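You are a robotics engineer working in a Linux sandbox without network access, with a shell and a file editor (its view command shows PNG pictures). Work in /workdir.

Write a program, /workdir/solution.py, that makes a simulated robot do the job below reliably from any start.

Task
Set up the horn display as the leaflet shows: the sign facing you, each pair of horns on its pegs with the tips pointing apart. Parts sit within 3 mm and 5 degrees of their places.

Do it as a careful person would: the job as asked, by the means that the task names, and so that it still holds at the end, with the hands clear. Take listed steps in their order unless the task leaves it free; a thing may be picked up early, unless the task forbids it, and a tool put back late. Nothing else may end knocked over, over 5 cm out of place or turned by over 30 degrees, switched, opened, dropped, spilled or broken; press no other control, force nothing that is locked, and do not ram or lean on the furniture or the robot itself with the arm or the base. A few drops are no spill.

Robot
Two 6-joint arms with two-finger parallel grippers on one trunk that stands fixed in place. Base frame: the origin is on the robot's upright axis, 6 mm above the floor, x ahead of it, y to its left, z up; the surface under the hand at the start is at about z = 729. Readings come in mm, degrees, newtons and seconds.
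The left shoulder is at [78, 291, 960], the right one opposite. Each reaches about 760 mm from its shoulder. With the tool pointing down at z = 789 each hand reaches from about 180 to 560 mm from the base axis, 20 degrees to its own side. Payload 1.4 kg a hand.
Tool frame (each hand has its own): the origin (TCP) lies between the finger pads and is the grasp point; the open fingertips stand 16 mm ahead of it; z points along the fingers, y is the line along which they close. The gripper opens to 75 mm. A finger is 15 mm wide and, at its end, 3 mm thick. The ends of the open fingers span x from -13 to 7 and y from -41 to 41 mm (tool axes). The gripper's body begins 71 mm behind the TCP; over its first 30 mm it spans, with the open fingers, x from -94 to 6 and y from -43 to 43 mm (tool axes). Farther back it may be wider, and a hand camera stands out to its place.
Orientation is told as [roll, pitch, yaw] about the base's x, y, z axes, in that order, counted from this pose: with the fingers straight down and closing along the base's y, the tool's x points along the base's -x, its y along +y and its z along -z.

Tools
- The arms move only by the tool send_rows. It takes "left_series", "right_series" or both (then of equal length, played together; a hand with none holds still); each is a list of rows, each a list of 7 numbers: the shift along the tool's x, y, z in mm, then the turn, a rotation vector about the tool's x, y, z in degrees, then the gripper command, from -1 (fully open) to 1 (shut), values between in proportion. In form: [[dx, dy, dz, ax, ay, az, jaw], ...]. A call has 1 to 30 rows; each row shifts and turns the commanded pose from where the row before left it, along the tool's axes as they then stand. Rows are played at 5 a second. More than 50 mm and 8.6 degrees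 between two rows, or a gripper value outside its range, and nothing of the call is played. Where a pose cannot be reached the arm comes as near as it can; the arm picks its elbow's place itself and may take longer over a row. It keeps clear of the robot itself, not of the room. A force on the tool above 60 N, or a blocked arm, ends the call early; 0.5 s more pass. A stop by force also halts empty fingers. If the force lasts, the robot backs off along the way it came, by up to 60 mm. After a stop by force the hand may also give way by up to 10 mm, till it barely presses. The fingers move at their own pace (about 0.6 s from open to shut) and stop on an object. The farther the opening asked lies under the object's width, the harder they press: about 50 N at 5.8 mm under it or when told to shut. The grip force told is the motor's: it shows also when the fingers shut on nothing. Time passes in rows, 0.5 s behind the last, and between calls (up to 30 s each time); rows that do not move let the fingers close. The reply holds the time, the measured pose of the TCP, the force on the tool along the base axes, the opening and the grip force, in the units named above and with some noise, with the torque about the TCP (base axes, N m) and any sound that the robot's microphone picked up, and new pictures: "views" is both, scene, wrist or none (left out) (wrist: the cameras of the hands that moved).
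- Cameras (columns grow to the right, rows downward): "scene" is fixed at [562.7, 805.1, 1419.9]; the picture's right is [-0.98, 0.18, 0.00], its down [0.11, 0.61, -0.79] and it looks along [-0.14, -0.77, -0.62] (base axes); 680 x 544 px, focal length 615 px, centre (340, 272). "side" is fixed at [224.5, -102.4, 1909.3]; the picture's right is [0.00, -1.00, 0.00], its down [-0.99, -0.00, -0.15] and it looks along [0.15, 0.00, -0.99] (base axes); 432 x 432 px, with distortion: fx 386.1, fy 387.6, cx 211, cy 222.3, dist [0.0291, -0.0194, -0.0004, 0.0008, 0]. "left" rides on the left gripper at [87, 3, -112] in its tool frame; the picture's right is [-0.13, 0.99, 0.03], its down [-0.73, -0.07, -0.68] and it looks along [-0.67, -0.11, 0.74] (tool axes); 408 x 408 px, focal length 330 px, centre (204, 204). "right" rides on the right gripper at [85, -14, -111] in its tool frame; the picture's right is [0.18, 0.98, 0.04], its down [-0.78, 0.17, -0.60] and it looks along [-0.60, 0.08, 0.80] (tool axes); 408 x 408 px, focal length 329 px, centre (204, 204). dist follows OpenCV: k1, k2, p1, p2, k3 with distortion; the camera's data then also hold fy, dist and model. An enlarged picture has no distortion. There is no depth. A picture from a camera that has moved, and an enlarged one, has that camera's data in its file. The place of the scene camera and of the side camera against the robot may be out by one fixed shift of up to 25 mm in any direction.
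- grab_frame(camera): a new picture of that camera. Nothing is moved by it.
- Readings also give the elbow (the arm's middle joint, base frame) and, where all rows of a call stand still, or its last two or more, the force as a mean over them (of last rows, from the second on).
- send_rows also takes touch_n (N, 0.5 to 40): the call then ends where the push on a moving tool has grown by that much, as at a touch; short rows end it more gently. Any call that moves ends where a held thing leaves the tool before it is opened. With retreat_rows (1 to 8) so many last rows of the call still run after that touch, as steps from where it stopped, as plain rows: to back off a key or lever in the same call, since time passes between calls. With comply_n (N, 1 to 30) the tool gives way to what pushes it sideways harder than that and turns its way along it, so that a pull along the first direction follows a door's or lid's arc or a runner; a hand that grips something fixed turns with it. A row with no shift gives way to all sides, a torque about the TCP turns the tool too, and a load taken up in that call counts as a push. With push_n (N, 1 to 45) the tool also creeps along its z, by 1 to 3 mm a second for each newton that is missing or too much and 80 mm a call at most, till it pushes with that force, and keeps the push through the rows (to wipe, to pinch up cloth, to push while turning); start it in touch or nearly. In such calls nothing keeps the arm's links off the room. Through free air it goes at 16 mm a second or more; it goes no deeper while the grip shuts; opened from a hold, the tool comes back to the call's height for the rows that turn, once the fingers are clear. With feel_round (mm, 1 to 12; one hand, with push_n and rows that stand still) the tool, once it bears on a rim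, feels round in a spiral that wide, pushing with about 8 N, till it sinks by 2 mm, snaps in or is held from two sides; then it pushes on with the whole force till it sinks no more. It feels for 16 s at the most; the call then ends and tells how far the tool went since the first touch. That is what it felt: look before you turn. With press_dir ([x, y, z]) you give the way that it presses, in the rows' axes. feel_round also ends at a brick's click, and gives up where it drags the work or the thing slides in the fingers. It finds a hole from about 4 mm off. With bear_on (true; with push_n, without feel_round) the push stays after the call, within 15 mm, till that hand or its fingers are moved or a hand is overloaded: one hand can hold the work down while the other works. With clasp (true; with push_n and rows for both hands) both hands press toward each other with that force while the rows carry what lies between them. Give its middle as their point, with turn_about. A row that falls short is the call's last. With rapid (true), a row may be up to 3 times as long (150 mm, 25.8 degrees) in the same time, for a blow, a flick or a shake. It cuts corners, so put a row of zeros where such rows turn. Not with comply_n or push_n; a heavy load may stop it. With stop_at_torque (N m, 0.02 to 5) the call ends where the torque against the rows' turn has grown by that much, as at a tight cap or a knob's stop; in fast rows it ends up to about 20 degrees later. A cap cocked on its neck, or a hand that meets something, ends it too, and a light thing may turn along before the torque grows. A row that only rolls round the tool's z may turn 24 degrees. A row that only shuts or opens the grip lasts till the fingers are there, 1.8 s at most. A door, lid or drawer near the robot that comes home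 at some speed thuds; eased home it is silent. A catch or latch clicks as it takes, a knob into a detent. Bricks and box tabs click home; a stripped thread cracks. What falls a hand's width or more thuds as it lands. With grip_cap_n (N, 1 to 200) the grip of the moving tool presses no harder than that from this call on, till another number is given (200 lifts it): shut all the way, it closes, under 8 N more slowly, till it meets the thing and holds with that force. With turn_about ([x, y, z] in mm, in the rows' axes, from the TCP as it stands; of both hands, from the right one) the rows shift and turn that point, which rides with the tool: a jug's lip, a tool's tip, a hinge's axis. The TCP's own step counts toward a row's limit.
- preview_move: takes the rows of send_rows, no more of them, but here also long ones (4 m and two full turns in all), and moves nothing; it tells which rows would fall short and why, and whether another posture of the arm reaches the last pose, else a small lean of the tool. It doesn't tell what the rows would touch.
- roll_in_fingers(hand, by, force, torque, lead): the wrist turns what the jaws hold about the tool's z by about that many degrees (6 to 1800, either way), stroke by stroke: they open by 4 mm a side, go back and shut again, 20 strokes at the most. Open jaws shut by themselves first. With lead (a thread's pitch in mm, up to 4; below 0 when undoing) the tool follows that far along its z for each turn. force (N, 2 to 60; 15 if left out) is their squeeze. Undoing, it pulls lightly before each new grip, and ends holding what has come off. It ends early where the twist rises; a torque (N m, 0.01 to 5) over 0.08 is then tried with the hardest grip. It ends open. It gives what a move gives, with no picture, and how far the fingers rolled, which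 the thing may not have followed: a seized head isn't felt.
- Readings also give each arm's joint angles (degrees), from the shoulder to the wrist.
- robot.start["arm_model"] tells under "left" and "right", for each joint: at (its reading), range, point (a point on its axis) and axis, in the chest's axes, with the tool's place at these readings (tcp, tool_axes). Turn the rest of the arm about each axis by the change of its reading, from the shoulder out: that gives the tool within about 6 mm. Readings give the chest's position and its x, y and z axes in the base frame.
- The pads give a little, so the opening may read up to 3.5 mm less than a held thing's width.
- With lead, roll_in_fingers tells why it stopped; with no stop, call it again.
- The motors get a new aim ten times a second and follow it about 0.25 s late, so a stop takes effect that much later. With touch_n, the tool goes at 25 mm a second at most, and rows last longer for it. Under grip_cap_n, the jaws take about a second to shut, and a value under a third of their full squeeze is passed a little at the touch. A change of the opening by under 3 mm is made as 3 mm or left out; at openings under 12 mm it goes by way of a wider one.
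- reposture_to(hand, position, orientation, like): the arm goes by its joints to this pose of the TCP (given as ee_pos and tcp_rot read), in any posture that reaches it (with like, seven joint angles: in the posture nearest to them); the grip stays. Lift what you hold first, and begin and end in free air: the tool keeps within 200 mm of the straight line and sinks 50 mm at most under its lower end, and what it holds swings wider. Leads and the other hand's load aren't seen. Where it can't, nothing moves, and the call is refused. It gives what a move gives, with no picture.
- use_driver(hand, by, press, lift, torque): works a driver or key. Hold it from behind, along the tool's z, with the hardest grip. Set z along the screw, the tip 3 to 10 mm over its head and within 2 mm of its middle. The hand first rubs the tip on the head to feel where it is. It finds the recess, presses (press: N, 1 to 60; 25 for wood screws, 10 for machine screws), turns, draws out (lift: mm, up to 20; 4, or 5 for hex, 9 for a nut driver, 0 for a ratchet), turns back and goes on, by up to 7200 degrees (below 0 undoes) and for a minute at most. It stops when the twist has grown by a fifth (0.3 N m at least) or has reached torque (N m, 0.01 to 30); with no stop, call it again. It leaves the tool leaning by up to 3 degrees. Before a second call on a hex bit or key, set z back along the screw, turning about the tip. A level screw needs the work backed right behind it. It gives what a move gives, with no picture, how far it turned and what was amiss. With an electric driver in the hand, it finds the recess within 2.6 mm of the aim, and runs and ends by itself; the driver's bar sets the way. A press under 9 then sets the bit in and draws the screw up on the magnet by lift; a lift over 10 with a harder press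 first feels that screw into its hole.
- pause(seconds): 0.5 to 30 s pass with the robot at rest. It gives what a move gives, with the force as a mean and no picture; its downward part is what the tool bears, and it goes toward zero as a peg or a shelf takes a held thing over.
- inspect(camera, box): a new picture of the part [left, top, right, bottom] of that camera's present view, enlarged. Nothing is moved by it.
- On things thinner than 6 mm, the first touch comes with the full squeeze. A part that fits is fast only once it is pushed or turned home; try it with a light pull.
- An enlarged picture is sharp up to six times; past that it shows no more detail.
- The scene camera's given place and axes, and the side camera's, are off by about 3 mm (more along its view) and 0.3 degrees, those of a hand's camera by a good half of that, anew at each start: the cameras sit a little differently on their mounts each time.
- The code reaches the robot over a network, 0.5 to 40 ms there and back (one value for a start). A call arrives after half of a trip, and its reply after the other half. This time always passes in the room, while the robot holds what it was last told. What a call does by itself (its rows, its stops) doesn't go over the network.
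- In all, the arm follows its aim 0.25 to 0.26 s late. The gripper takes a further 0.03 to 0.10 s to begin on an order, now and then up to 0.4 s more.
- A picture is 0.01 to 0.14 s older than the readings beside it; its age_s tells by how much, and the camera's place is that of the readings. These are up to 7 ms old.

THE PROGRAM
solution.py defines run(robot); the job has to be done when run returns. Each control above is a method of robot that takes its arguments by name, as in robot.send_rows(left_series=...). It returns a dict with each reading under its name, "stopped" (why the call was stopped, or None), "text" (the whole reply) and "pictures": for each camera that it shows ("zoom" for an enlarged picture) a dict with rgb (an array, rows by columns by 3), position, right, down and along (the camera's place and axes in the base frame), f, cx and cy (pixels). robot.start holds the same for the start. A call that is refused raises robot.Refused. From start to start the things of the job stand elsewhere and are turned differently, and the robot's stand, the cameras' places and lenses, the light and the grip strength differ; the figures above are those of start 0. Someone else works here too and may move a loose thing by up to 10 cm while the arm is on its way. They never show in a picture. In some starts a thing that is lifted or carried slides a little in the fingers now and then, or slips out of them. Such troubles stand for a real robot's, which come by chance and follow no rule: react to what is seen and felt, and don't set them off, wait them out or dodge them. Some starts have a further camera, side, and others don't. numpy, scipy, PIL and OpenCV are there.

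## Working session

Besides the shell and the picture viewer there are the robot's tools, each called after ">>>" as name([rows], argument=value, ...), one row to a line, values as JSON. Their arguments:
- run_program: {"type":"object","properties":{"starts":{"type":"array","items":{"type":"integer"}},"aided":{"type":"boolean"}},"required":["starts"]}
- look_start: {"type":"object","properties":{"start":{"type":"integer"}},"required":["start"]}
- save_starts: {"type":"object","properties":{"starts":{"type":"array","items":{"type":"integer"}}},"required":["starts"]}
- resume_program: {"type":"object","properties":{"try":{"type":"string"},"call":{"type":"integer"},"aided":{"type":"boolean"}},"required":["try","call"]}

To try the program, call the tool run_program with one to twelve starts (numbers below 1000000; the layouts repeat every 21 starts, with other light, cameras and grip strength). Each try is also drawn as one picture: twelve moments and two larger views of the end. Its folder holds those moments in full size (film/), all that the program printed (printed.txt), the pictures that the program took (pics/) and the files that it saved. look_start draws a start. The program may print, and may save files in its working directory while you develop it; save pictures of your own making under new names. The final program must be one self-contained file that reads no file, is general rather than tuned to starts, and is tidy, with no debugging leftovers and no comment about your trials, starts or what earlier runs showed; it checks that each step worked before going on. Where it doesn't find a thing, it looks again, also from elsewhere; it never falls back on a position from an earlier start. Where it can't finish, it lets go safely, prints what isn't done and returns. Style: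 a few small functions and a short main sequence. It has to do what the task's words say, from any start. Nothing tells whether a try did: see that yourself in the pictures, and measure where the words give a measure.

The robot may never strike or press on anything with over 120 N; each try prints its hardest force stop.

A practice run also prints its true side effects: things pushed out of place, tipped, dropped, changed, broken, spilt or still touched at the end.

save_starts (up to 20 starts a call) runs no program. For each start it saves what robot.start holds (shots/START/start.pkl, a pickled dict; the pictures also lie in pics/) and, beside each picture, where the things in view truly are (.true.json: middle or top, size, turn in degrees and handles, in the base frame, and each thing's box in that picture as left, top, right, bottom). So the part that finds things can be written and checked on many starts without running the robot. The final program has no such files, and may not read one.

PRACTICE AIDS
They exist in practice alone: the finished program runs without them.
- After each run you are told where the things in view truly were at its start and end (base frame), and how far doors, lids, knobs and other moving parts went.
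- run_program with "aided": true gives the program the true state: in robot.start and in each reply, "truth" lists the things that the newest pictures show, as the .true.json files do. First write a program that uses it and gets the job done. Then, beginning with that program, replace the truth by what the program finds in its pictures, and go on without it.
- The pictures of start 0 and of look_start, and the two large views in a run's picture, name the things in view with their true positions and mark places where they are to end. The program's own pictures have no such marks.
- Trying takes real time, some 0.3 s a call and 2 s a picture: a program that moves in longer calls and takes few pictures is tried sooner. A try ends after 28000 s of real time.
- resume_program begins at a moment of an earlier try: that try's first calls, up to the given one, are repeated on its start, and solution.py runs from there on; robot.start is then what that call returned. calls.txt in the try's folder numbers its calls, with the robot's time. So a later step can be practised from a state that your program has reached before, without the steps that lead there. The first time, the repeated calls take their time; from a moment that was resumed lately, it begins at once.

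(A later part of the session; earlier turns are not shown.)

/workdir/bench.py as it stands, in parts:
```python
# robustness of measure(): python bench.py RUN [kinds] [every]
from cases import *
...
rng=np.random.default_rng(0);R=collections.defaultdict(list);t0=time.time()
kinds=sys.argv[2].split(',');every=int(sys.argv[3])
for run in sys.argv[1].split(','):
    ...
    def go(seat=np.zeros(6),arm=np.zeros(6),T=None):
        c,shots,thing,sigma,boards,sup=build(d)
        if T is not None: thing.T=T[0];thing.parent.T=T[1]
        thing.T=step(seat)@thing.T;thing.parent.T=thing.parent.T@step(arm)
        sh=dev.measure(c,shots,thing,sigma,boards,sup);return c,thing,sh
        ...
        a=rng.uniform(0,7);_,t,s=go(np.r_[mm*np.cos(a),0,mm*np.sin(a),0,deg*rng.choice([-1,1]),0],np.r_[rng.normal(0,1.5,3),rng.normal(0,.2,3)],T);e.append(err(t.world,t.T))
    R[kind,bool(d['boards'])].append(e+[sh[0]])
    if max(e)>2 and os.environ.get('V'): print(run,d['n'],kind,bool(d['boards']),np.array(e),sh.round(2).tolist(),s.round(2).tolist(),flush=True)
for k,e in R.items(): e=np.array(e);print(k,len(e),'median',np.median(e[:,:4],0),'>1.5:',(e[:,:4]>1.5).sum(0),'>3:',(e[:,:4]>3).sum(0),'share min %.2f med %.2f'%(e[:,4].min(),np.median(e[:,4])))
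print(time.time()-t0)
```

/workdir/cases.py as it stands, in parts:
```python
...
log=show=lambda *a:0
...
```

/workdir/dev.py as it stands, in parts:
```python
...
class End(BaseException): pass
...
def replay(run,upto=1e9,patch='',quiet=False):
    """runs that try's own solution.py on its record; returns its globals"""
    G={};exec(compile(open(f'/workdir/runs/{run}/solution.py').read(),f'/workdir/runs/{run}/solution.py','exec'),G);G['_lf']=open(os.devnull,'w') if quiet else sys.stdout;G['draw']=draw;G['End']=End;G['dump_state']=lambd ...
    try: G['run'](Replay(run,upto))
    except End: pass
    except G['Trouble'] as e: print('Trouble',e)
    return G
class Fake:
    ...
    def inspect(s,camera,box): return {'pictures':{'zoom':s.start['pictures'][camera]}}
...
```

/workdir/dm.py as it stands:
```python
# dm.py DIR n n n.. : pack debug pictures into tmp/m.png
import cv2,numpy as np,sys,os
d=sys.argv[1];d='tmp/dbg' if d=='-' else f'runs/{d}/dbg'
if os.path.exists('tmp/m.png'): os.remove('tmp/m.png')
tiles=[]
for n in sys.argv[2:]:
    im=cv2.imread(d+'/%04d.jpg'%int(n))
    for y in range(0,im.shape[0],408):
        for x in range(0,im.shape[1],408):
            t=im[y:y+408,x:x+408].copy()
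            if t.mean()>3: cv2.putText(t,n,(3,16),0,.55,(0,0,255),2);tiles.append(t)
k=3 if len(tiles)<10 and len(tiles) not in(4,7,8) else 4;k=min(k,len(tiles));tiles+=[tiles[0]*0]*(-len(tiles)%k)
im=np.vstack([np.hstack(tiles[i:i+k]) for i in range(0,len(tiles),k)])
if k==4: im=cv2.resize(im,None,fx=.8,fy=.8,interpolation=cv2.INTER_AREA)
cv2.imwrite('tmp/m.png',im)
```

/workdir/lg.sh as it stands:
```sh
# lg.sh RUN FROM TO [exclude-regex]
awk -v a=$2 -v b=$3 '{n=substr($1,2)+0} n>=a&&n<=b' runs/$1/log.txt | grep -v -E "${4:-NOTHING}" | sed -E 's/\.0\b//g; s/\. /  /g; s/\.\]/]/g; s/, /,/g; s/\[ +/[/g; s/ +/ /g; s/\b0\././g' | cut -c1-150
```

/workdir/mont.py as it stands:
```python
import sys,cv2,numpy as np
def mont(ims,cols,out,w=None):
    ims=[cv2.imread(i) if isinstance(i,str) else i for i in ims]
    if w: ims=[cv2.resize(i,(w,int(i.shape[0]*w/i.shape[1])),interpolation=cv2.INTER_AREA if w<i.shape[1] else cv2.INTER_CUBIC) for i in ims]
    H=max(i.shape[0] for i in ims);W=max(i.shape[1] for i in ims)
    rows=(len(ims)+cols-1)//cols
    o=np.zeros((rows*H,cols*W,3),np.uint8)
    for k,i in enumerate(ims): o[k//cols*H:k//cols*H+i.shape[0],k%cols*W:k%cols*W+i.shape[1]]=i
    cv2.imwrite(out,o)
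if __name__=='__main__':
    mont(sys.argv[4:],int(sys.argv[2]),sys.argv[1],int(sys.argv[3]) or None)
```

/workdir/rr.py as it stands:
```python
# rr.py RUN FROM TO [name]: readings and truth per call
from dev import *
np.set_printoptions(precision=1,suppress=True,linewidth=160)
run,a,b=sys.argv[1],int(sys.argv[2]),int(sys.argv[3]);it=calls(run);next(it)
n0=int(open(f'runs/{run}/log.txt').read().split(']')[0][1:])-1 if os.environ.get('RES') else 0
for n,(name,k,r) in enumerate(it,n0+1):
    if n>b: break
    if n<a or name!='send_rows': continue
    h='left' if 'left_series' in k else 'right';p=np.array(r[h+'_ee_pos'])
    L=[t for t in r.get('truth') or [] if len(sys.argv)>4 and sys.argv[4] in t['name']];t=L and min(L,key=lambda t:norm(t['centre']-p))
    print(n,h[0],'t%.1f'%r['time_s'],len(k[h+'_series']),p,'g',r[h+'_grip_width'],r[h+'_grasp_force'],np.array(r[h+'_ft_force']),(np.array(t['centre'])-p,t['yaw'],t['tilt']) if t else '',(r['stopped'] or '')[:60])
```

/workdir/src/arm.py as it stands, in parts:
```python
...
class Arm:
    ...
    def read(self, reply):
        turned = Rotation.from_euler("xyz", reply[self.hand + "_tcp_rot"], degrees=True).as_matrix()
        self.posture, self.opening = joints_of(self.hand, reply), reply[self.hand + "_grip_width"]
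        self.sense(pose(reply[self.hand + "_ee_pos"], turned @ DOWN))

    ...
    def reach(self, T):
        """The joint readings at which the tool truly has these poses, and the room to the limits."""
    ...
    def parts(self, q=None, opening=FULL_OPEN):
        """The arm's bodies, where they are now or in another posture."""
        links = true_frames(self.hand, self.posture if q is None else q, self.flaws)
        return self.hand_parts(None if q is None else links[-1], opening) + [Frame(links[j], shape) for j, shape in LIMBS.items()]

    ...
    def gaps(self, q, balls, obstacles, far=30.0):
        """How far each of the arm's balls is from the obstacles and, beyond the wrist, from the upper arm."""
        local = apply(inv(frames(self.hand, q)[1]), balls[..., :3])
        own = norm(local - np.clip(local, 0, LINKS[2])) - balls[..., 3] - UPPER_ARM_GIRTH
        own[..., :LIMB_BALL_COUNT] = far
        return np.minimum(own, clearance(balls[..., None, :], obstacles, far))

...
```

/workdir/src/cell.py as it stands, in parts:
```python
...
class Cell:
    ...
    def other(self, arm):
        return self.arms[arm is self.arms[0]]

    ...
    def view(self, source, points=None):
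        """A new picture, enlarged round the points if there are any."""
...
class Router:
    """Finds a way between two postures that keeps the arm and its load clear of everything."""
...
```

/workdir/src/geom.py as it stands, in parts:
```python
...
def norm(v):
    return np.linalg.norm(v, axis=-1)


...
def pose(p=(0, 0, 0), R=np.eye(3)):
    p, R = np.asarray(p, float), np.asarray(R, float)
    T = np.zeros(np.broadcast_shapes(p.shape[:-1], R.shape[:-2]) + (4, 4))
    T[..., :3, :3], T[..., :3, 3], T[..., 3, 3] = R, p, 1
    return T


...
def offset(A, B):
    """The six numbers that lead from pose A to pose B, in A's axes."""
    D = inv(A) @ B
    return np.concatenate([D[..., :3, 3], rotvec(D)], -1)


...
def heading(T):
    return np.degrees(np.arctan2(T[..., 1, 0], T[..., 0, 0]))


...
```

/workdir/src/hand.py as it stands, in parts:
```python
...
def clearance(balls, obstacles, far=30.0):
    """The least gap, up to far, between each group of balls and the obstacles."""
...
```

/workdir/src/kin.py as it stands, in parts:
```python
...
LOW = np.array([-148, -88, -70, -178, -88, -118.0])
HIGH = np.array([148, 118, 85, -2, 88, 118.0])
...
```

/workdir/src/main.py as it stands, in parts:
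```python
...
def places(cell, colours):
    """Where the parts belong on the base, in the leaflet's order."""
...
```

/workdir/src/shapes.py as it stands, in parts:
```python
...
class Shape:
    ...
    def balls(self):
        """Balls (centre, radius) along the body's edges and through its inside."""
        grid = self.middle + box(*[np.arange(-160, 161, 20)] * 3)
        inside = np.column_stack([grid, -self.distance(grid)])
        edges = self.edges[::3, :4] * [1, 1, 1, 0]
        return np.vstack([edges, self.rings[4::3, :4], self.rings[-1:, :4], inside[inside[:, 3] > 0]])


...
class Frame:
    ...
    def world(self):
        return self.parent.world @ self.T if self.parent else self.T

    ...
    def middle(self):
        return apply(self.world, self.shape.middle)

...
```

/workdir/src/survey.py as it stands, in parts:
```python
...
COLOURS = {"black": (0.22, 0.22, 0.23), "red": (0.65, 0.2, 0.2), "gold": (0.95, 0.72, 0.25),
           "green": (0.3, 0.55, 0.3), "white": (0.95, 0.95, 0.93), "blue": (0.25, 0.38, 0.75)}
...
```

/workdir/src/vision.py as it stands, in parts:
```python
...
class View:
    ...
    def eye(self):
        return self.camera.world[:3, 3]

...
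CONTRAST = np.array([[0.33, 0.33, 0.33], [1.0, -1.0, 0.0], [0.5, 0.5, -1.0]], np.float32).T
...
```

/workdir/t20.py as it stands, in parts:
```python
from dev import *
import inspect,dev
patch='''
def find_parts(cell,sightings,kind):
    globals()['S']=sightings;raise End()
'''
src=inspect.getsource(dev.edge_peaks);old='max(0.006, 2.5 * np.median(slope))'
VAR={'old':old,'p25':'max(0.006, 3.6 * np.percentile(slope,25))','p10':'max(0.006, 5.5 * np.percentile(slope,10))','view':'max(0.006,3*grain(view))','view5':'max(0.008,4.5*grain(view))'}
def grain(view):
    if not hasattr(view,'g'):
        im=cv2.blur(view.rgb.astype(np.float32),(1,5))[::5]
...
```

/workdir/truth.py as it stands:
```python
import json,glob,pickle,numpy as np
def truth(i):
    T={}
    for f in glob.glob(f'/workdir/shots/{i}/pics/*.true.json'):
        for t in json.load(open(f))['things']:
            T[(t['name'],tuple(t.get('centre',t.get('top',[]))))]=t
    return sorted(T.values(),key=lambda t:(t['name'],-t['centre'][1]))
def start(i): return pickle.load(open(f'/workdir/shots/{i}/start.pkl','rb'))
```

```bash
cd /workdir && bash lg.sh 023_start23 410 600 'meas|ease|off' | cut -c1-135; python rr.py 023_start23 424 446 sign | cut -c1-170
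```

```text
[410] grip 4.8 5.58 [.2 -.1 .7 -.1 .1 -0 ] F[1.1,0,.5] g4.8/49 lag[2.2 -1.2 2.4]
[438] settle 2 .54 F[2.3,-.3,.7] g4.8/50 lag[1.8 -2.8 1.1]
[439] rub? [-.2 -2.7 30.9 .1 -2.7 28.2] push [1.5 -1.3 3 ] [0,.3,6.4]
[440] rub? [-1.7 -1.4 27.5 -1.8 -1.5 25.1] push [.7 .5 1.2] [2.1,-.6,.8]
[444] PLUNGED 0 [-.7 -.5 27.4 -1.2 -.5 24.1] rim 31.25 push [.3 .3 1 ] drift [.6 .4] F[2.1,-.6,.8] g4.8/50 lag[2.1 -2.5 2 ]
[460] settle 10 .87 F[.3,.1,1.8] g4.8/50 lag[-1.5 1.8 4.7]
[461] rub? [.5 3.9 17.9 .2 3.8 23.6] push [.4 3.5 3.1] [.1,-.9,4]
[462] rub? [.2 3.7 16.7 .2 3.6 23.4] push [2.8 3.1 4.1] [2,-.3,3.2]
[463] rub? [.3 3.4 17.2 -0 3.3 23.4] push [3.5 3.2 4.8] [.2,.5,2.3]
[468] PLUNGED 0 [-.2 2.6 15.2 -.4 2.4 25.5] rim 22.23 push [2.9 3.4 4.6] drift [.6 .4] F[-.1,.5,2.3] g4.8/50 lag[1.4 5.2 9.4]
[477] settle 3 .45 F[-1.6,-.6,.6] g4.8/50 lag[-.9 .7 4.8]
[478] rub? [1 .3 20.1 .5 .3 23.8] push [.9 .8 4.3] [.9,-.3,8.1]
[479] rub? [.7 1.1 19.9 -0 1.1 24 ] push [3 2.5 4.7] [1.2,0,5.2]
[480] rub? [.6 1.8 20.3 -.8 1.9 24.4] push [2.9 2.9 5 ] [1.2,-.1,5.9]
[485] PLUNGED 1 [1.5 1.8 21.3 -1 2 27.5] rim 22.23 push [3.3 1.8 4.8] drift [.6 .4] F[-2.4,.3,4.9] g4.8/50 lag[2.5 2.6 9.6]
[498] TROUBLE something is in the way of the right hand
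[506] follow_base .43 [-.4 .3 -2.3 -.2 .5 .1] .56
[506] == mount 1.55 right sign [.3 -2.7 52.3] [.2 3 -9.5] [0 -6 0]
[525] settle 4 .27 F[1,-.5,-.4] g4.8/50 lag[3.2 -.5 3.1]
[526] rub? [-1.9 -1.1 27.1 -1.4 -1.1 27.1] push [.2 .3 .3] [1.2,-1,.4]
[530] PLUNGED 0 [-1.4 -1.7 26.1 -.7 -1.8 26.3] rim 31.25 push [0 .3 .4] drift [.6 .4] F[1.2,-1,.4] g4.8/50 lag[3.2 -.2 3.6]
[546] settle 10 .51 F[-1.5,-.6,-1.1] g4.8/51 lag[3 -1.1 3.5]
[547] rub? [.5 -.2 20.4 .3 -.2 22.3] push [.4 .4 3.7] [2.2,-.8,5]
[548] rub? [.3 -0 20 -.2 0 21.9] push [3.2 1.8 4.2] [-2.4,-.1,1.9]
[549] rub? [.5 .2 20.3 -1.7 .4 22.4] push [2.6 1.9 5 ] [-.6,.5,3.9]
[554] PLUNGED 0 [.9 .6 22.4 -1.4 .9 23.1] rim 22.23 push [2.4 1.7 4.6] drift [.6 .4] F[.6,-.3,2.9] g4.8/50 lag[5.4 .6 8.1]
[564] settle 4 .58 F[1.1,-.5,.3] g4.8/50 lag[3.1 -.8 3.4]
[565] rub? [-.1 0 21.2 1.1 -.1 22 ] push [.1 .9 4 ] [1.7,.5,5.6]
[566] rub? [-1.5 .7 18.1 -1.6 .7 19.2] push [2.3 2.2 1.8] [2.2,.3,0]
[570] PLUNGED 1 [.2 0 18.6 -.1 .1 19.4] rim 22.23 push [2 2.1 1.5] drift [.6 .4] F[2.2,.3,0] g4.8/50 lag[5.1 1.3 5 ]
[572] righted [-0 1.8 18.1 .3 -.6 .5] F[-2.6,.4,-.4] g4.8/49 lag[3.6 .7 4 ]
[581] AUDIT .7 [.2 -2.1 9.4 -.1 -0 -0 ]
[581] == mount 3.15 left sign [-0 85.5 54.8] [0 -9.9 -1 ] [0 -6 0]
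427 r t437.8 2 [ 552.7 -191.2  976.3] g 4.8 49.5 [-0.9 -1.1 -1.2] (array([  1.3,  -2.8, -27.3]), -96.0, 7) 
432 r t439.9 3 [ 552.5 -186.   970.4] g 4.8 50.4 [0.7 0.4 0. ] (array([  0.5,  -3. , -27.4]), -96.0, 6) 
437 r t441.6 1 [ 551.5 -186.9  966.7] g 4.8 50.3 [-2.1  0.1 -0.4] (array([  0.5,  -2.1, -27.7]), -96.0, 6) 
438 r t442.4 1 [ 551.3 -186.4  968. ] g 4.8 49.8 [ 2.3 -0.3  0.7] (array([  0.7,  -1.6, -28. ]), -95.0, 6) 
439 r t444.9 10 [ 551.5 -188.7  964.6] g 4.8 50.1 [0.  0.3 6.4] (array([  1.5,  -1.3, -26.6]), -95.0, 7) 
440 r t451.4 30 [ 550.  -187.5  961.3] g 4.8 49.7 [ 2.1 -0.6  0.8] (array([  2. ,  -1.5, -28.3]), -95.0, 7) 
445 r t453.2 1 [ 549.6 -187.5  960.5] g 4.8 50.1 [ 0.1  0.3 -1.1] (array([  1.4,  -1.5, -28.5]), -95.0, 6) 
446 r t453.9 1 [ 550.6 -187.1  962.3] g 4.8 49.5 [-2.  -0.2 -2.2] (array([  1.4,   0.1, -27.3]), -95.0, 7) 
```

```bash
cd /workdir && cat src/arm.py
```

```text
# ---------------------------------------------------------------- one arm
# How far an arm may differ from its readings: joint zeros, sag, the tool's seat, the shoulder's seat.
FLAW_SIZES = np.array([[0.7, 0.7, 0.7, 3, 3, 3], [0, 0.04, 0.08, 0.25, 0.3, 0],
                       [1.5, 1.5, 1.5, 0.25, 0.25, 0.25], [2, 2, 2, 0.3, 0.3, 0.3]])
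SOFTNESS = np.array([1, 1, 1, 9, 9, 9])
HOME = np.array([0.0, 5, 13, -18, 0, 0])
HOME_LEVERS = (frames("left", HOME + np.eye(6))[-1] - frames("left", HOME)[-1])[:, :3, 3]


def shifting(q, shift):
    """The joint turns that shift the tool a little without turning it, as far as the elbow allows."""
    a, cos, sin = np.moveaxis(np.radians(q), -1, 0), np.cos, np.sin
    pitch, bend = a[1] + a[2] + a[3], a[2] + np.arctan2(LINKS[3, 0], LINKS[3, 2])
    lean, length, lever = a[1] + 0.49 * bend, 516 * cos(bend / 2), 258 * sin(bend / 2)
    swing = (shift[1] * cos(a[0]) - shift[0] * sin(a[0])) / np.maximum(20 + length * sin(lean) - 74 * sin(pitch), 60)
    roll = -swing * cos(pitch) / np.maximum(cos(a[4]), 0.2)
    tip = roll * sin(a[4])
    out = shift[0] * cos(a[0]) + shift[1] * sin(a[0]) + 74 * tip * cos(pitch)
    up = shift[2] - 74 * tip * sin(pitch)
    nod = (out * cos(lean) - up * sin(lean)) / np.maximum(length, 60)
    fold = -(out * sin(lean) + up * cos(lean)) * lever / np.maximum(lever, 100) ** 2
    return np.degrees(np.stack([swing, nod - 0.49 * fold, fold, tip - nod - 0.51 * fold, swing * sin(pitch), roll], -1))


def joint_errors(q, flaws):
    """By how much the joints differ from their readings, which are right for the tool's place at home."""
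    a = np.radians(q)
    pitch = a[..., 1:4].sum(-1)
    wrist = -np.sin(pitch) * (1 + 0.7 * np.cos(a[..., 4]))
    elbow = wrist + 5.5 * np.cos(a[..., 1] + a[..., 2] - 0.25)
    loads = [0 * pitch, elbow + 9 * np.sin(a[..., 1]), elbow, wrist, -0.75 * np.sin(a[..., 4]) * np.cos(pitch), 0 * pitch]
    return flaws[0] + flaws[1] * np.stack(loads, -1) + shifting(q, -flaws[0] @ HOME_LEVERS)


def shoulder_error(hand, flaws):
    return pose(SHOULDER[hand]) @ step(flaws[3]) @ pose(-SHOULDER[hand])


def true_frames(hand, q, flaws):
    seat = shoulder_error(hand, flaws)
    *links, tool = (seat @ T for T in frames(hand, q + joint_errors(q, flaws)))
    return links + [tool @ step(flaws[2])]


class Trouble(Exception):
    """A step did not work out."""


class Arm:
    """An arm with its readings, its measured flaws, its camera and what it holds."""

    def __init__(self, robot, hand):
        self.robot, self.hand, self.held, self.jaw = robot, hand, None, FULL_OPEN
        self.flaws, self.bias, self.held_width, self.doubts = np.zeros((4, 6)), np.eye(4), 0.0, 0
        self.read(robot.start)
        self.aim = self.sensed
        self.mount = self.told_mount = inv(self.sensed) @ camera_pose(robot.start["pictures"][hand])
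        self.hand_balls = hand_balls(self.mount[:3, 3])
        self.rest = np.array([20.0 if hand == "left" else -20.0, -18, 8, -5, 0, 0])

    def read(self, reply):
        turned = Rotation.from_euler("xyz", reply[self.hand + "_tcp_rot"], degrees=True).as_matrix()
        self.posture, self.opening = joints_of(self.hand, reply), reply[self.hand + "_grip_width"]
        self.sense(pose(reply[self.hand + "_ee_pos"], turned @ DOWN))

    def sense(self, sensed):
        """Renew the tool's frame from a reading of its pose."""
        self.sensed = sensed
        self.modelled = self.corrected(sensed, self.posture, self.flaws)
        self.tool = Frame(self.modelled @ self.bias, hand_shape(round(self.opening)))
        if self.held:
            self.held.parent = self.tool

    def locate(self, T):
        """Take it that the tool truly has this pose, and errs alike nearby."""
        self.bias = step(offset(self.modelled, T))
        self.sense(self.sensed)

    def corrected(self, sensed, q, flaws):
        return sensed @ inv(frames(self.hand, q)[-1]) @ true_frames(self.hand, q, flaws)[-1]

    def reach(self, T):
        """The joint readings at which the tool truly has these poses, and the room to the limits."""
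        true, room = solve_arm(self.hand, inv(shoulder_error(self.hand, self.flaws)) @ T
                               @ inv(step(self.flaws[2]) @ self.bias))
        q = true - self.flaws[0]
        for _ in range(4):
            q = true - joint_errors(q, self.flaws)
        return q, np.minimum(room, np.minimum(q - LOW, HIGH - q).min(-1))

    def hand_parts(self, T=None, opening=FULL_OPEN):
        """The hand and its camera, where they are now or at another pose."""
        tool = self.tool if T is None else Frame(T, hand_shape(round(min(opening, FULL_OPEN))))
        return [tool, Frame(self.mount, CAMERA_BODY, tool)]

    def parts(self, q=None, opening=FULL_OPEN):
        """The arm's bodies, where they are now or in another posture."""
        links = true_frames(self.hand, self.posture if q is None else q, self.flaws)
        return self.hand_parts(None if q is None else links[-1], opening) + [Frame(links[j], shape) for j, shape in LIMBS.items()]

    def rest_toward(self, point):
        """Let the arm rest, from now on, with its camera on a point."""
        x, y, _ = point - SHOULDER[self.hand]
        self.rest = np.array([np.degrees(np.arctan2(y, x)), -17, 14, -6, 0, 0])

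    def opened(self, opening):
        return self.hand_balls[:, :4] + np.multiply.outer(opening / 2, np.outer(self.hand_balls[:, 4], (0, 1, 0, 0)))

    def balls(self, q, opening, load=None):
        """Balls that fill the arm and its load in each posture."""
        links = true_frames(self.hand, q, self.flaws)
        tool = links[-1] @ self.bias
        groups = [carried(links[j], np.array(balls, float)) for j, balls in LIMB_BALLS.items()]
        groups += [carried(tool, self.opened(np.minimum(opening, FULL_OPEN)))]
        return np.concatenate(groups + ([carried(tool @ load.T, load.shape.balls)] if load else []), -2)

    def gaps(self, q, balls, obstacles, far=30.0):
        """How far each of the arm's balls is from the obstacles and, beyond the wrist, from the upper arm."""
        local = apply(inv(frames(self.hand, q)[1]), balls[..., :3])
        own = norm(local - np.clip(local, 0, LINKS[2])) - balls[..., 3] - UPPER_ARM_GIRTH
        own[..., :LIMB_BALL_COUNT] = far
        return np.minimum(own, clearance(balls[..., None, :], obstacles, far))

    @property
    def lag(self):
        """How far the tool stands off its command."""
        return self.sensed[:3, 3] - self.aim[:3, 3]

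    def drift(self, point):
        """How far a point on the tool skids sideways for each mm that it is pressed down on a smooth face."""
        moved = frames(self.hand, self.posture + np.eye(6))[-1] - frames(self.hand, self.posture)[-1]
        levers = apply(moved @ inv(self.tool.T), [point])[:, 0]
        give = SOFTNESS * levers[:, 2] @ levers
        return give / give[2] - Z

    def send(self, steps, jaw=None, **options):
        """Play steps of the tool, while the jaws go evenly to another opening if one is given."""
        before, self.jaw = self.jaw, self.jaw if jaw is None else min(jaw, FULL_OPEN)
        rows = np.column_stack([steps, 1 - 2 * np.linspace(before, self.jaw, len(steps) + 1)[1:] / FULL_OPEN]).tolist()
        for first in range(0, len(rows), 30):
            reply = self.robot.send_rows(**{self.hand + "_series": rows[first:first + 30]}, **options)
            self.read(reply)
            self.aim = functools.reduce(np.matmul, step(steps[first:first + 30]), self.aim)
            if reply["stopped"] or "out of reach" in reply["text"]:
                self.aim = self.sensed
                log('STOP', reply["stopped"], reply["text"][-400:])
                raise Trouble(f"the {self.hand} arm was stopped ({reply['stopped'] or 'out of reach'})")

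    def follow(self, postures, paces):
        """Go through closely spaced postures, at so many mm a row."""
        poses = frames(self.hand, postures)[-1]
        moves = offset(poses[:-1], poses[1:])
        rows = np.max([norm(moves[:, :3]) / paces[1:], norm(moves[:, 3:]) / np.minimum(paces[1:] / 3, 7.6),
                       abs(np.diff(postures, axis=0)).max(1) / 11], 0)
        clock = np.concatenate([[0], np.cumsum(rows + 1e-6)])
        ticks = np.linspace(0, clock[-1], int(clock[-1]) + 2)
        poses = frames(self.hand, np.column_stack([np.interp(ticks, clock, q) for q in postures.T]))[-1]
        poses = poses @ step(np.linspace(offset(poses[0], self.aim), 0, len(poses)))
        self.send(offset(poses[:-1], poses[1:]))

    def slide(self, T, pace=15.0, **options):
        """Go straight to a pose nearby, at so many mm a row."""
        here, there = frames(self.hand, self.reach(np.array([self.tool.T, T]))[0])[-1]
        move = offset(here, there)
        rows = int(max(norm(move[:3]) / pace, norm(move[3:]) / min(pace / 3, 8))) + 1
        poses = between(here, there, np.linspace(0, 1, rows + 1))
        self.send(offset(poses[:-1], poses[1:]), **options)

    def trace(self, poses):
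        """Go through close poses, one in each row."""
        poses = frames(self.hand, self.reach(np.concatenate([[self.tool.T], poses]))[0])[-1]
        self.send(offset(poses[:-1], poses[1:]))

    def set_jaw(self, opening, **options):
        self.send(np.zeros((1, 6)), opening, **options)
```

```bash
cd /workdir && cat > tmp/a.py <<'E'
from dev import *
patch='''
_i=Router.__init__
def init(self,cell,arm,goal):
    try: _i(self,cell,arm,goal)
    except Trouble:
        import traceback;print([f.name for f in traceback.extract_stack()][-6:])
        print(REC.n,arm.hand,self.ends,self.end_gaps.min(1),'other',cell.other(arm).posture,cell.other(arm).rest,arm.rest)
        print([(o.kind,i,clearance(self.end_balls[1],[o])) for i,o in enumerate(self.obstacles) if clearance(self.end_balls[1],[o])<0],len(self.obstacles),self.end_balls[1][self.end_gaps[1].argmin()])
        raise
Router.__init__=init
show=lambda *a:0
_c=candidates
def candidates(cell,views,kind,tiles,wanted,variants=1):
    r=_c(cell,views,kind,tiles,wanted,variants)
    if REC.n>230: print(REC.n,kind,len(views),[(round(float(m),2),t.middle.round().tolist(),round(heading(t.T))) for m,t in r[:4]],[(t.kind,t.middle) for t in cell.things if t.kind=='shelf'])
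    return r
'''
G=replay('023_start29',upto=262,patch=patch,quiet=True)
E
time python - < tmp/a.py
```

```text
['fill', 'carry_out', 'pick', 'take', 'travel', 'init']
238 right [[ -4.3  30.8 -17.1 -15.9 -18.3 -94.5]
 [ 54.3  28.6  15.4 -52.9   2.6  27. ]] [ 14.8 -15.3] other [-55.8 -17.3  14.2  -6.   -0.1   0.7] [-55.2 -17.   14.   -6.    0.    0. ] [ 11.8 -17.   14.   -6.    0.    0. ]
[('', 27, np.float64(-15.277183532714844))] 32 [ 240.5  -63.  1127.8   52. ]
At the lower shelf: there is no room for the arm.
251 shelf 3 [(0.52, [285.0, -23.0, 764.0], 167), (0.35, [269.0, -95.0, 763.0], 168), (0.34, [277.0, -60.0, 763.0], 167)] [('shelf', array([ 211.8, -344.5,  763. ]))]
['fill', 'carry_out', 'pick', 'take', 'travel', 'init']
252 right [[ 94.6 -50.   28.3  -8.3 -10.4 -91. ]
 [ 54.2  28.5  14.5 -52.2   2.7  27. ]] [ 30.  -17.2] other [-55.7 -17.3  14.2  -6.   -0.1   0.7] [-55.2 -17.   14.   -6.    0.    0. ] [ 11.8 -17.   14.   -6.    0.    0. ]
[('', 27, np.float64(-17.218887329101562))] 32 [ 241.5  -62.8 1130.2   52. ]
At the lower shelf: there is no room for the arm.
real	1m6.924s
user	1m6.403s
sys	0m0.476s
```

```bash
cd /workdir && cat src/hand.py
```

```text
# ---------------------------------------------------------------- the robot's own body
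# Levels of a finger along the tool's z: its back edge (x), its inner and its outer face (y).
FINGER = np.array([(13.7, -4.2, 0, 2.9), (0, -19.2, 0.6, 5.3), (-15, -31.6, 1.3, 8.3), (-34, -48.2, 2.3, 16.7),
                   (-44, -68, 2.8, 22), (-54, -94, 3.3, 26), (-72, -94, 3.5, 27)], float)
FINGER_FRONT, FULL_OPEN = 6.5, 75.0
LIMBS = {1: Shape([box((-40, 40), (-42, 42), (0, 300))]), 2: Shape([box((-30, 280), (-42, 42), (20, 95))]),
         3: Shape([box((-35, 100), (-40, 40), (-108, 30))])}
LIMB_BALLS = {1: [(0, 0, z, 55) for z in (150, 210, 270)], 2: [(x, 0, 58, 52) for x in (45, 95, 145, 195, 245)],
              3: [(0, 0, -74, 46), (70, 0, -74, 46), (60, 0, -25, 46)]}
LIMB_BALL_COUNT, UPPER_ARM_GIRTH = sum(map(len, LIMB_BALLS.values())), 57.0
CAMERA_BODY = Shape([box((-13, 13), (-13, 13), (-24, -3))])


@functools.lru_cache(maxsize=None)
def hand_shape(opening):
    blocks, edges = [box((-94, 9), (-46, 46), (-92, -62)), box((-74, -14), (-28, 28), (-200, -90))], []
    for side in (-1, 1):
        levels = [box((back, FINGER_FRONT), side * (opening / 2 + np.array(faces)), [z]) for z, back, *faces in FINGER]
        blocks += [np.vstack(pair) for pair in zip(levels, levels[1:])]
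        edges += [line(a[i], b[i], 2) for a, b in zip(levels[:3], levels[1:]) for i in (0, 3)]
        edges += [line(*levels[0][pair], 2) for pair in ([0, 2], [2, 3])]
    return Shape(blocks, np.vstack(edges), rough=0.3)


def hand_balls(lens):
    """Balls that fill the shut hand: centre, radius, and the way each goes as the jaws open."""
    balls = [(x, y, -81, 19, 0) for x in (-79, -56, -32, -9) for y in (-27, 0, 27)]
    balls += [(-44, 0, z, 36, 0) for z in (-110, -140)] + [(*lens + (6, 0, -7), 22, 0)]
    balls += [(x, lens[1] / 2, -120, 12, 0) for x in (0, 20, 40, 60)]
    for z in (14.4, 9, 3, -4, -12, -21, -32, -44, -57):
        back, inner, outer = (np.interp(-z, -FINGER[:, 0], column) for column in FINGER.T[1:])
        radius = (outer - inner) / 2 + 0.01 * (16 - z)
        for x in np.linspace(back + radius - 2, FINGER_FRONT - radius, int((9 - back) / (4 + radius)) + 1):
            balls += [(x, side * (inner + radius), z, radius, side) for side in (-1, 1)]
    return np.array(balls, float)


def carried(T, balls):
    """Balls (centre, radius) carried by one pose or by each of many."""
    centres = apply(T, balls[..., :3])
    return np.concatenate([centres, np.broadcast_to(balls[..., 3:4], centres.shape[:-1] + (1,))], -1)


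def clearance(balls, obstacles, far=30.0):
    """The least gap, up to far, between each group of balls and the obstacles."""
    flat = balls.reshape(-1, 4).astype(np.float32)
    centres, radii = flat[:, :3].copy(), flat[:, 3].copy()
    squares, gaps = (centres * centres).sum(1), np.full(len(flat), far)
    for obstacle in obstacles:
        W, shape = obstacle.world, obstacle.shape
        middle = apply(W, shape.middle).astype(np.float32)
        near = np.flatnonzero(squares - centres @ (2 * middle) + middle @ middle < (radii + float(shape.radius + far)) ** 2)
        for part in np.array_split(near, len(near) // 4000 + 1) if len(near) else ():
            gaps[part] = np.minimum(gaps[part], shape.distance(apply(inv(W), centres[part])) - radii[part])
    return gaps.reshape(balls.shape[:-1]).min(-1)
```

```bash
cd /workdir && cat > tmp/a.py <<'E'
from dev import *
patch='''
show=lambda *a:0
_t=take
def take(cell,arm,thing,grip):
    if REC.n>230:
        o=cell.other(arm);print(offset(np.eye(4),o.bias),o.opening)
        for b in (0,20,50):
            q=arm.reach(thing.world@grip.pose@grip.aside@pose(-b*Z))[0];B=arm.balls(q,60)
            print(q,clearance(B,o.parts()),clearance(B,o.parts(o.rest)),arm.gaps(q[None],B[None],o.parts(o.rest),12).min())
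        raise End()
    _t(cell,arm,thing,grip)
'''
G=replay('023_start29',upto=262,patch=patch,quiet=True)
E
time python - < tmp/a.py; bash lg.sh 023_start29 186 238 'ease|settle|rub|off'
```

```text
[0. 0. 0. 0. 0. 0.] 75.1
[ 54.6  35.5  17.6 -62.1   2.6  26.7] 17.210052490234375 16.70764923095703 12.0
[ 54.5  32.6  17.  -58.5   2.6  26.8] 3.9311370849609375 3.4114532470703125 12.0
[ 54.3  28.6  15.4 -52.9   2.6  27. ] -15.277183532714844 -15.822128295898438 12.0
[186] ##### right side 266.3
[186] == mount 3.56 right side [52.6 3.7 107.5] [0 -3.1 -9.5] [0 0 0]
[190] meas side [1.36] [[.69,555]] seat [0 -0 0 0 -0 -0] piv [1.3 -1.3 -.1]
[194] meas side [1.36] [[.69,549]] seat [0 -0 0 .1 -0 0 ] piv [.2 .2 -0 ]
[200] grip 26.5 27.02 [.4 -.2 .9 -.1 0 .2] F[-.1,.6,.8] g26.5/31 lag[.2 -.2 -.3]
[205] meas side [.69,1.37] [[.73,531]] seat [5 -.3 16.4 .3 .1 .3] piv [-.5 1.1 .2]
[210] meas side [1.33] [[.68,739]] seat [-.1 .1 0 -0 .1 -0 ] piv [-.1 -.1 -.1]
[214] meas side [1.35,1.32] [[.68,706],[.78,146]] seat [0 -0 -.1 -0 0 -0 ] piv [.1 .1 -.2]
[219] meas side [1.34,1.29] [[.67,716],[.73,112]] seat [0 -0 -0 -0 -0 -0] piv [-.3 .1 0 ]
[228] meas side [1.3,1.25] [[.65,704],[.63,125]] seat [0 0 0 0 -0 0] piv [.4 -1.1 0 ]
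[228] PLUNGED 0 [-.4 -.1 7.4 -.4 .1 8.2] rim 14.41 push [2.7 .7 -.7] drift [.2 -.2] F[1,-.2,-.6] g26.5/32 lag[2.4 .5 .5]
[229] righted [-.2 .3 9.3 -.2 -.4 .1] F[-2.1,-.5,-.9] g26.5/32 lag[.9 -.1 1.7]
[236] meas side [1.39,1.34] [[.71,526],[.68,97]] seat [-.2 .1 -.2 .1 -0 .1] piv [-.5 -.9 -.7]
[236] AUDIT .69 [-.2 .1 -.2 .1 -0 .1]
[237] ##### lower shelf 323.2
[237] == mount 1.33 right shelf [-0 .8 5 ] [0 -.9 -10 ] [0 0 0]
[238] TROUBLE there is no room for the arm
real	0m54.128s
user	0m53.837s
sys	0m0.244s
```

```bash
cd /workdir && bash lg.sh 023_start34 255 275 'ease|settle|rub'; bash lg.sh 023_start34 590 636 'ease|settle|rub'; python dm.py 023_start34 268 605
```

```text
[256] grip 7.8 8.34 [.4 -.6 -0 0 -0 .1] F[.6,.4,.3] g7.8/45 lag[1.1 -1.2 -.4]
[260] meas side [1.47] [[.76,371]] seat [.6 0 .5 .1 -.1 .2] piv [-.3 .1 0 ]
[260] == mount .23 right side [-2.9 -0 63.6] [6.7 0 -7.4] [0 0 0]
[265] meas side [1.29] [[.67,288]] seat [-.1 -.1 .3 0 .1 0 ] piv [.2 -.2 -.2]
[268] meas side [1.26,1.04] [[.69,270],[.29,52]] seat [-.1 0 .1 0 -.1 -.1] piv [.6 -.5 -.6]
[268] off [-.6 -5.2 30.5 -.6 .2 .3]
[268] TROUBLE the place for the side is not where it should be
[275] follow_base .67 [.6 -.2 -1.8 0 .3 -.2] .68
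[275] == mount 1.14 right side [-3.3 -0 63.8] [6.7 0 -7.4] [0 0 0]
[597] meas sign [1.19,1.15] [[.7,49],[.57,113],[.53,38]] seat [.2 -.1 -0 .1 .2 .1] piv [-.9 1.9 .1]
[597] off [1.9 .4 16.5 -.1 .4 .1]
[597] PLUNGED 0 [.4 .4 16.8 .1 .4 16.4] rim 22.22 push [1.2 -.3 -1.3] drift [.4 .5] F[-1.2,-.3,.1] g4.7/53 lag[-2.7 1.7 1.4]
[599] righted [-.1 -2 17.2 -.7 -2.1 0 ] F[-2.8,.7,.5] g4.7/53 lag[-4.4 .2 2.1]
[605] meas sign [.93,.99] [[.57,87],[.39,234],[0,0]] seat [.9 .9 .1 -.5 -6.2 .5] piv [-1 -.5 -.8]
[605] AUDIT .51 [.9 .9 .1 -.5 -6.2 .5]
[605] == mount .97 left sign [-0 26.9 56 ] [0 -9.1 -4.1] [0 -6 0]
[613] meas sign [.68,.73,1.38] [[.79,133]] seat [-9.9 .4 -11.4 5.6 6.1 -5 ] piv [.8 .2 -.8]
[620] meas sign [1.39] [[.77,127]] seat [-0 -0 .1 -0 -0 0 ] piv [-1.3 5.2 -4.6]
[624] grip 4.7 5.58 [-.8 -2.1 1.2 .2 -.3 -.2] F[1.1,-.3,.1] g4.7/58 lag[-1.8 -0 3.6]
[629] meas sign [1.31] [[.73,97]] seat [-.1 .2 -.2 .1 .1 -.2] piv [-.1 -.1 -.1]
[630] TROUBLE no free way was found for the arm
[636] follow_base .54 [.3 .1 -1 .1 .4 .1] .54
[636] == mount 1.3 left sign [-.2 25.4 56 ] [-0 -9.2 -4 ] [0 -6 0]
```

View /workdir/tmp/m.png

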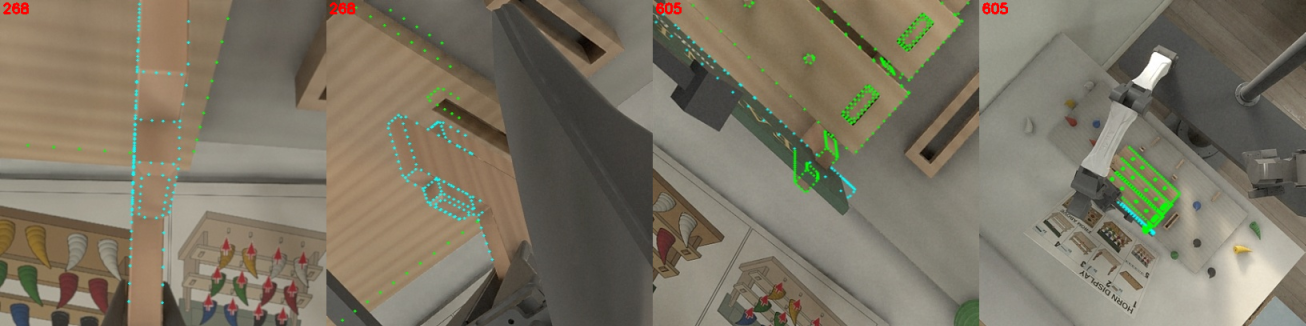

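```bash
cd /workdir && cat > tmp/a.py <<'E'
from dev import *
patch='''
show=lambda *a:0
_f=Router.find
def find(self):
    if REC.n>=629:
        print(REC.n,self.arm.hand,self.ends,self.end_gaps.min(1),self.end_gaps.argmin(1),self.end_gaps.shape,LOW,HIGH)
        for e in (0,1): print([(o.kind,i,clearance(self.end_balls[e],[o])) for i,o in enumerate(self.obstacles) if clearance(self.end_balls[e],[o])<8],len(self.obstacles))
        print(offset(cell.base.T@places(cell,list(COLOURS))[4].poses[0],self.arm.held.world))
        raise End()
    return _f(self)
Router.find=find
'''
G=replay('023_start34',upto=640,patch=patch,quiet=True)
E
(python - < tmp/a.py > tmp/o1 2>&1 &) ; python - <<'E'
s=open('bench.py').read()
s=s.replace("    R[kind,bool(d['boards'])].append(e+[sh[0]])","    _,t,f=go(np.r_[0,45*rng.choice([-1,1]),0,0,0,0],T=T)\n    R[kind,bool(d['boards'])].append(e+[sh[0],f[0],sh[1:].max() if len(sh)>1 else 1])")
s=s.replace("'share min %.2f med %.2f'%(e[:,4].min(),np.median(e[:,4])))","'share',np.percentile(e[:,4],(0,10,50)).round(2).tolist(),'false',np.percentile(e[:,5],(50,90,100)).round(2).tolist(),'sup %.2f'%e[:,6].min(),'mean',np.minimum(e[:,1:4],2).mean().round(2))")
s=s.replace("kinds=sys.argv[2]","""import inspect
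def grain(view):
    if not hasattr(view,'g'):
        im=cv2.blur(view.rgb.astype(np.float32),(1,5))[::5]
        view.g=np.median(norm(ndimage.gaussian_filter1d(np.log(im+25)@CONTRAST,.9,axis=1,order=1)))
    return view.g
dev.grain=grain
if os.environ.get('N'): exec(inspect.getsource(dev.edge_peaks).replace('max(0.006, 2.5 * np.median(slope))',os.environ['N']),dev.__dict__)
kinds=sys.argv[2]""")
open('bench.py','w').write(s)
E
timeout 560 python bench.py 023_start34,023_start28,023_start31 side,shelf,sign,horn 5; cat tmp/o1
```

```text
('side', False) 4 median [0.1 0.1 3.4 2.1] >1.5: [0 0 3 2] >3: [0 0 2 2] share [0.7, 0.71, 0.74] false [0.24, 0.32, 0.34] sup 1.00 mean 0.97
('side', True) 5 median [0.4 0.4 0.9 0.8] >1.5: [1 0 0 1] >3: [0 0 0 1] share [0.63, 0.63, 0.69] false [0.22, 0.27, 0.29] sup 0.59 mean 0.71
('shelf', True) 3 median [0.2 0.2 0.5 2.7] >1.5: [1 1 1 2] >3: [0 0 0 1] share [0.6, 0.61, 0.67] false [0.3, 0.35, 0.37] sup 0.63 mean 0.99
('sign', False) 7 median [ 0.4  0.3  3.9 20.9] >1.5: [0 0 7 6] >3: [0 0 6 5] share [0.73, 0.74, 0.78] false [0.28, 0.42, 0.48] sup 1.00 mean 1.42
('sign', True) 6 median [ 0.2  0.2  1.2 17.1] >1.5: [0 0 3 4] >3: [0 0 1 4] share [0.67, 0.69, 0.72] false [0.3, 0.37, 0.39] sup 0.59 mean 1.01
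('shelf', False) 2 median [0.1 0.2 2.5 3. ] >1.5: [0 0 1 1] >3: [0 0 1 1] share [0.62, 0.62, 0.64] false [0.26, 0.29, 0.3] sup 1.00 mean 0.8
('horn', True) 9 median [0.1 0.1 0.3 2.8] >1.5: [0 0 2 7] >3: [0 0 0 4] share [0.54, 0.54, 0.58] false [0.37, 0.43, 0.47] sup 0.47 mean 0.77
('horn', False) 4 median [0.1 0.  0.5 4.6] >1.5: [0 0 0 3] >3: [0 0 0 2] share [0.55, 0.58, 0.64] false [0.31, 0.34, 0.35] sup 1.00 mean 0.66
127.5588150024414
At the left side: the place for the side is not where it should be.
629 right [[ 27.9 -17.   14.2  -6.1  -0.4  -0.8]
 [ 27.2 -17.   14.   -6.    0.    0. ]] [23.9 24.1] [25 25] (2, 122) [-148.  -88.  -70. -178.  -88. -118.] [148. 118.  85.  -2.  88. 118.]
[] 32
[] 32
Traceback (most recent call last):
  File "<stdin>", line 14, in <module>
  File "/workdir/dev.py", line 45, in replay
    try: G['run'](Replay(run,upto))
         ~~~~~~~~^^^^^^^^^^^^^^^^^^
  File "/workdir/runs/023_start34/solution.py", line 2214, in run
    try: main(REC)
         ~~~~^^^^^
  File "/workdir/runs/023_start34/solution.py", line 2284, in main
    _run(robot)
    ~~~~^^^^^^^
  File "/workdir/runs/023_start34/solution.py", line 2176, in run
    assemble(cell, wanted)
    ~~~~~~~~^^^^^^^^^^^^^^
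  File "/workdir/runs/023_start34/solution.py", line 2164, in assemble
    fill(cell, place)
    ~~~~^^^^^^^^^^^^^
  File "/workdir/runs/023_start34/solution.py", line 2282, in fill
    _fill(cell,P)
    ~~~~~^^^^^^^^
  File "/workdir/runs/023_start34/solution.py", line 2124, in fill
    carry_out(cell, thing, move)
    ~~~~~~~~~^^^^^^^^^^^^^^^^^^^
  File "/workdir/runs/023_start34/solution.py", line 2050, in carry_out
    mount(cell, move.arm, move.target, move.grip.tilt)
    ~~~~~^^^^^^^^^^^^^^^^^^^^^^^^^^^^^^^^^^^^^^^^^^^^^
  File "/workdir/runs/023_start34/solution.py", line 1997, in mount
    carry(cell, arm, pose(cell.base.T[:3, :3] @ HOVER[thing.kind]) @ target)
    ~~~~~^^^^^^^^^^^^^^^^^^^^^^^^^^^^^^^^^^^^^^^^^^^^^^^^^^^^^^^^^^^^^^^^^^^
  File "/workdir/runs/023_start34/solution.py", line 1899, in carry
    rest(cell, cell.other(arm))
    ~~~~^^^^^^^^^^^^^^^^^^^^^^^
  File "/workdir/runs/023_start34/solution.py", line 979, in rest
    travel(cell, arm, postures[np.argmax(gaps > 8)])
    ~~~~~~^^^^^^^^^^^^^^^^^^^^^^^^^^^^^^^^^^^^^^^^^^
  File "/workdir/runs/023_start34/solution.py", line 968, in travel
    postures, gaps = Router(cell, arm, goal).find()
                     ~~~~~~~~~~~~~~~~~~~~~~~~~~~~^^
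  File "<string>", line 8, in find
AttributeError: 'NoneType' object has no attribute 'world'
```

```bash
cd /workdir && sed -i 's/    if REC.n>=629:/    if REC.n>=629 and self.arm.held:/' tmp/a.py && sed -i "s/^kinds=sys.argv\[2\]/if os.environ.get('W'): dev.Shape.plainness=lambda s,e:np.ones(len(s.edges))\nkinds=sys.argv[2]/" bench.py && R=023_start34,023_start28,023_start31 && (W=1 python bench.py $R side,shelf,sign,horn 5 > tmp/b1 2>&1; python - < tmp/a.py > tmp/o1 2>&1 ) & 
cd /workdir; R=023_start34,023_start28,023_start31; N='max(0.006,3*grain(view))' python bench.py $R side,shelf,sign,horn 5 > tmp/b2 2>&1;  W=1 N='max(0.006,3*grain(view))' python bench.py $R side,shelf,sign,horn 5 > tmp/b3 2>&1; wait; tail -n 12 tmp/b1 tmp/b2 tmp/b3 tmp/o1
```

```text
==> tmp/b1 <==
('side', False) 4 median [0.1 0.1 3.4 2.1] >1.5: [0 0 3 2] >3: [0 0 2 2] share [0.58, 0.6, 0.67] false [0.26, 0.3, 0.3] sup 1.00 mean 0.97
('side', True) 5 median [0.3 0.3 1.  0.7] >1.5: [0 1 1 2] >3: [0 0 0 2] share [0.54, 0.56, 0.62] false [0.21, 0.24, 0.26] sup 0.58 mean 0.86
('shelf', True) 3 median [0.2 0.2 0.5 0.5] >1.5: [0 0 0 1] >3: [0 0 0 1] share [0.6, 0.62, 0.69] false [0.31, 0.37, 0.38] sup 0.57 mean 0.49
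('sign', False) 7 median [ 0.4  0.3  3.9 20.9] >1.5: [0 0 7 6] >3: [0 0 6 5] share [0.67, 0.68, 0.76] false [0.31, 0.39, 0.46] sup 1.00 mean 1.42
('sign', True) 6 median [ 0.2  0.2  1.2 17.1] >1.5: [0 0 3 4] >3: [0 0 1 4] share [0.62, 0.65, 0.68] false [0.32, 0.36, 0.37] sup 0.56 mean 1.01
('shelf', False) 2 median [0.1 0.2 2.5 3. ] >1.5: [0 0 1 1] >3: [0 0 1 1] share [0.59, 0.59, 0.62] false [0.26, 0.27, 0.27] sup 1.00 mean 0.8
('horn', True) 9 median [0.1 0.1 0.3 2.8] >1.5: [0 0 2 7] >3: [0 0 0 4] share [0.53, 0.54, 0.58] false [0.37, 0.43, 0.47] sup 0.46 mean 0.77
('horn', False) 4 median [0.1 0.  0.5 4.6] >1.5: [0 0 0 3] >3: [0 0 0 2] share [0.55, 0.58, 0.64] false [0.31, 0.34, 0.35] sup 1.00 mean 0.66
129.20485043525696

==> tmp/b2 <==
('side', False) 4 median [0.1 0.1 3.4 2.2] >1.5: [0 0 3 2] >3: [0 0 2 2] share [0.74, 0.74, 0.77] false [0.2, 0.24, 0.25] sup 1.00 mean 0.96
('side', True) 5 median [0.4 0.3 0.8 0.9] >1.5: [1 0 0 2] >3: [0 0 0 1] share [0.67, 0.68, 0.72] false [0.19, 0.24, 0.28] sup 0.72 mean 0.75
('shelf', True) 3 median [0.1 0.3 0.3 0.2] >1.5: [0 1 0 1] >3: [0 0 0 1] share [0.67, 0.69, 0.73] false [0.33, 0.38, 0.39] sup 0.69 mean 0.57
('sign', False) 7 median [ 0.5  0.3  3.9 21. ] >1.5: [1 0 7 7] >3: [1 0 6 6] share [0.6, 0.7, 0.8] false [0.26, 0.37, 0.39] sup 1.00 mean 1.45
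('sign', True) 6 median [ 0.3  0.4  1.2 19.9] >1.5: [0 0 3 4] >3: [0 0 1 4] share [0.68, 0.7, 0.76] false [0.32, 0.36, 0.36] sup 0.66 mean 1.07
('shelf', False) 2 median [0.1 0.2 2.4 3.2] >1.5: [0 0 1 1] >3: [0 0 1 1] share [0.69, 0.7, 0.72] false [0.27, 0.28, 0.29] sup 1.00 mean 0.82
('horn', True) 9 median [ 0.2  0.1  0.3 10.3] >1.5: [0 0 2 9] >3: [0 0 0 8] share [0.68, 0.72, 0.76] false [0.39, 0.47, 0.5] sup 0.50 mean 0.89
('horn', False) 4 median [0.3 0.  0.6 9.4] >1.5: [0 0 0 4] >3: [0 0 0 4] share [0.74, 0.75, 0.78] false [0.41, 0.42, 0.42] sup 1.00 mean 0.84
125.33819341659546

==> tmp/b3 <==
('side', False) 4 median [0.1 0.1 3.4 2.2] >1.5: [0 0 3 2] >3: [0 0 2 2] share [0.65, 0.65, 0.71] false [0.22, 0.25, 0.26] sup 1.00 mean 0.96
('side', True) 5 median [0.2 0.3 1.  2. ] >1.5: [0 1 1 3] >3: [0 0 0 1] share [0.62, 0.63, 0.65] false [0.18, 0.24, 0.27] sup 0.68 mean 0.95
('shelf', True) 3 median [0.1 0.2 0.3 0.2] >1.5: [0 0 0 1] >3: [0 0 0 1] share [0.66, 0.67, 0.74] false [0.31, 0.38, 0.4] sup 0.61 mean 0.42
('sign', False) 7 median [ 0.5  0.3  3.9 21. ] >1.5: [1 0 7 7] >3: [1 0 6 6] share [0.61, 0.68, 0.78] false [0.27, 0.36, 0.36] sup 1.00 mean 1.45
('sign', True) 6 median [ 0.3  0.4  1.2 19.9] >1.5: [0 0 3 4] >3: [0 0 1 4] share [0.63, 0.66, 0.73] false [0.32, 0.36, 0.36] sup 0.64 mean 1.07
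('shelf', False) 2 median [0.1 0.2 5.9 3.2] >1.5: [0 0 2 1] >3: [0 0 2 1] share [0.65, 0.66, 0.7] false [0.25, 0.27, 0.27] sup 1.00 mean 1.15
('horn', True) 9 median [ 0.2  0.1  0.3 10.3] >1.5: [0 0 2 9] >3: [0 0 0 8] share [0.68, 0.72, 0.76] false [0.39, 0.47, 0.5] sup 0.49 mean 0.89
('horn', False) 4 median [0.3 0.  0.6 9.4] >1.5: [0 0 0 4] >3: [0 0 0 4] share [0.74, 0.75, 0.78] false [0.41, 0.42, 0.42] sup 1.00 mean 0.84
126.91316151618958

==> tmp/o1 <==
At the left side: the place for the side is not where it should be.
630 left [[-26.8  71.7 -72.5 -28.3 -57.  -54.1]
 [-26.   53.4 -43.8 -52.5 -57.1 -46.8]] [-1.4 10.5] [237 123] (2, 240) [-148.  -88.  -70. -178.  -88. -118.] [148. 118.  85.  -2.  88. 118.]
[('shelf', 2, np.float64(-0.3262486755847931)), ('side', 3, np.float64(-1.351210117340088)), ('side', 4, np.float64(3.3940582275390625))] 31
[] 31
[-10.2   1.7 -12.2   5.4   0.   -4.2]
```

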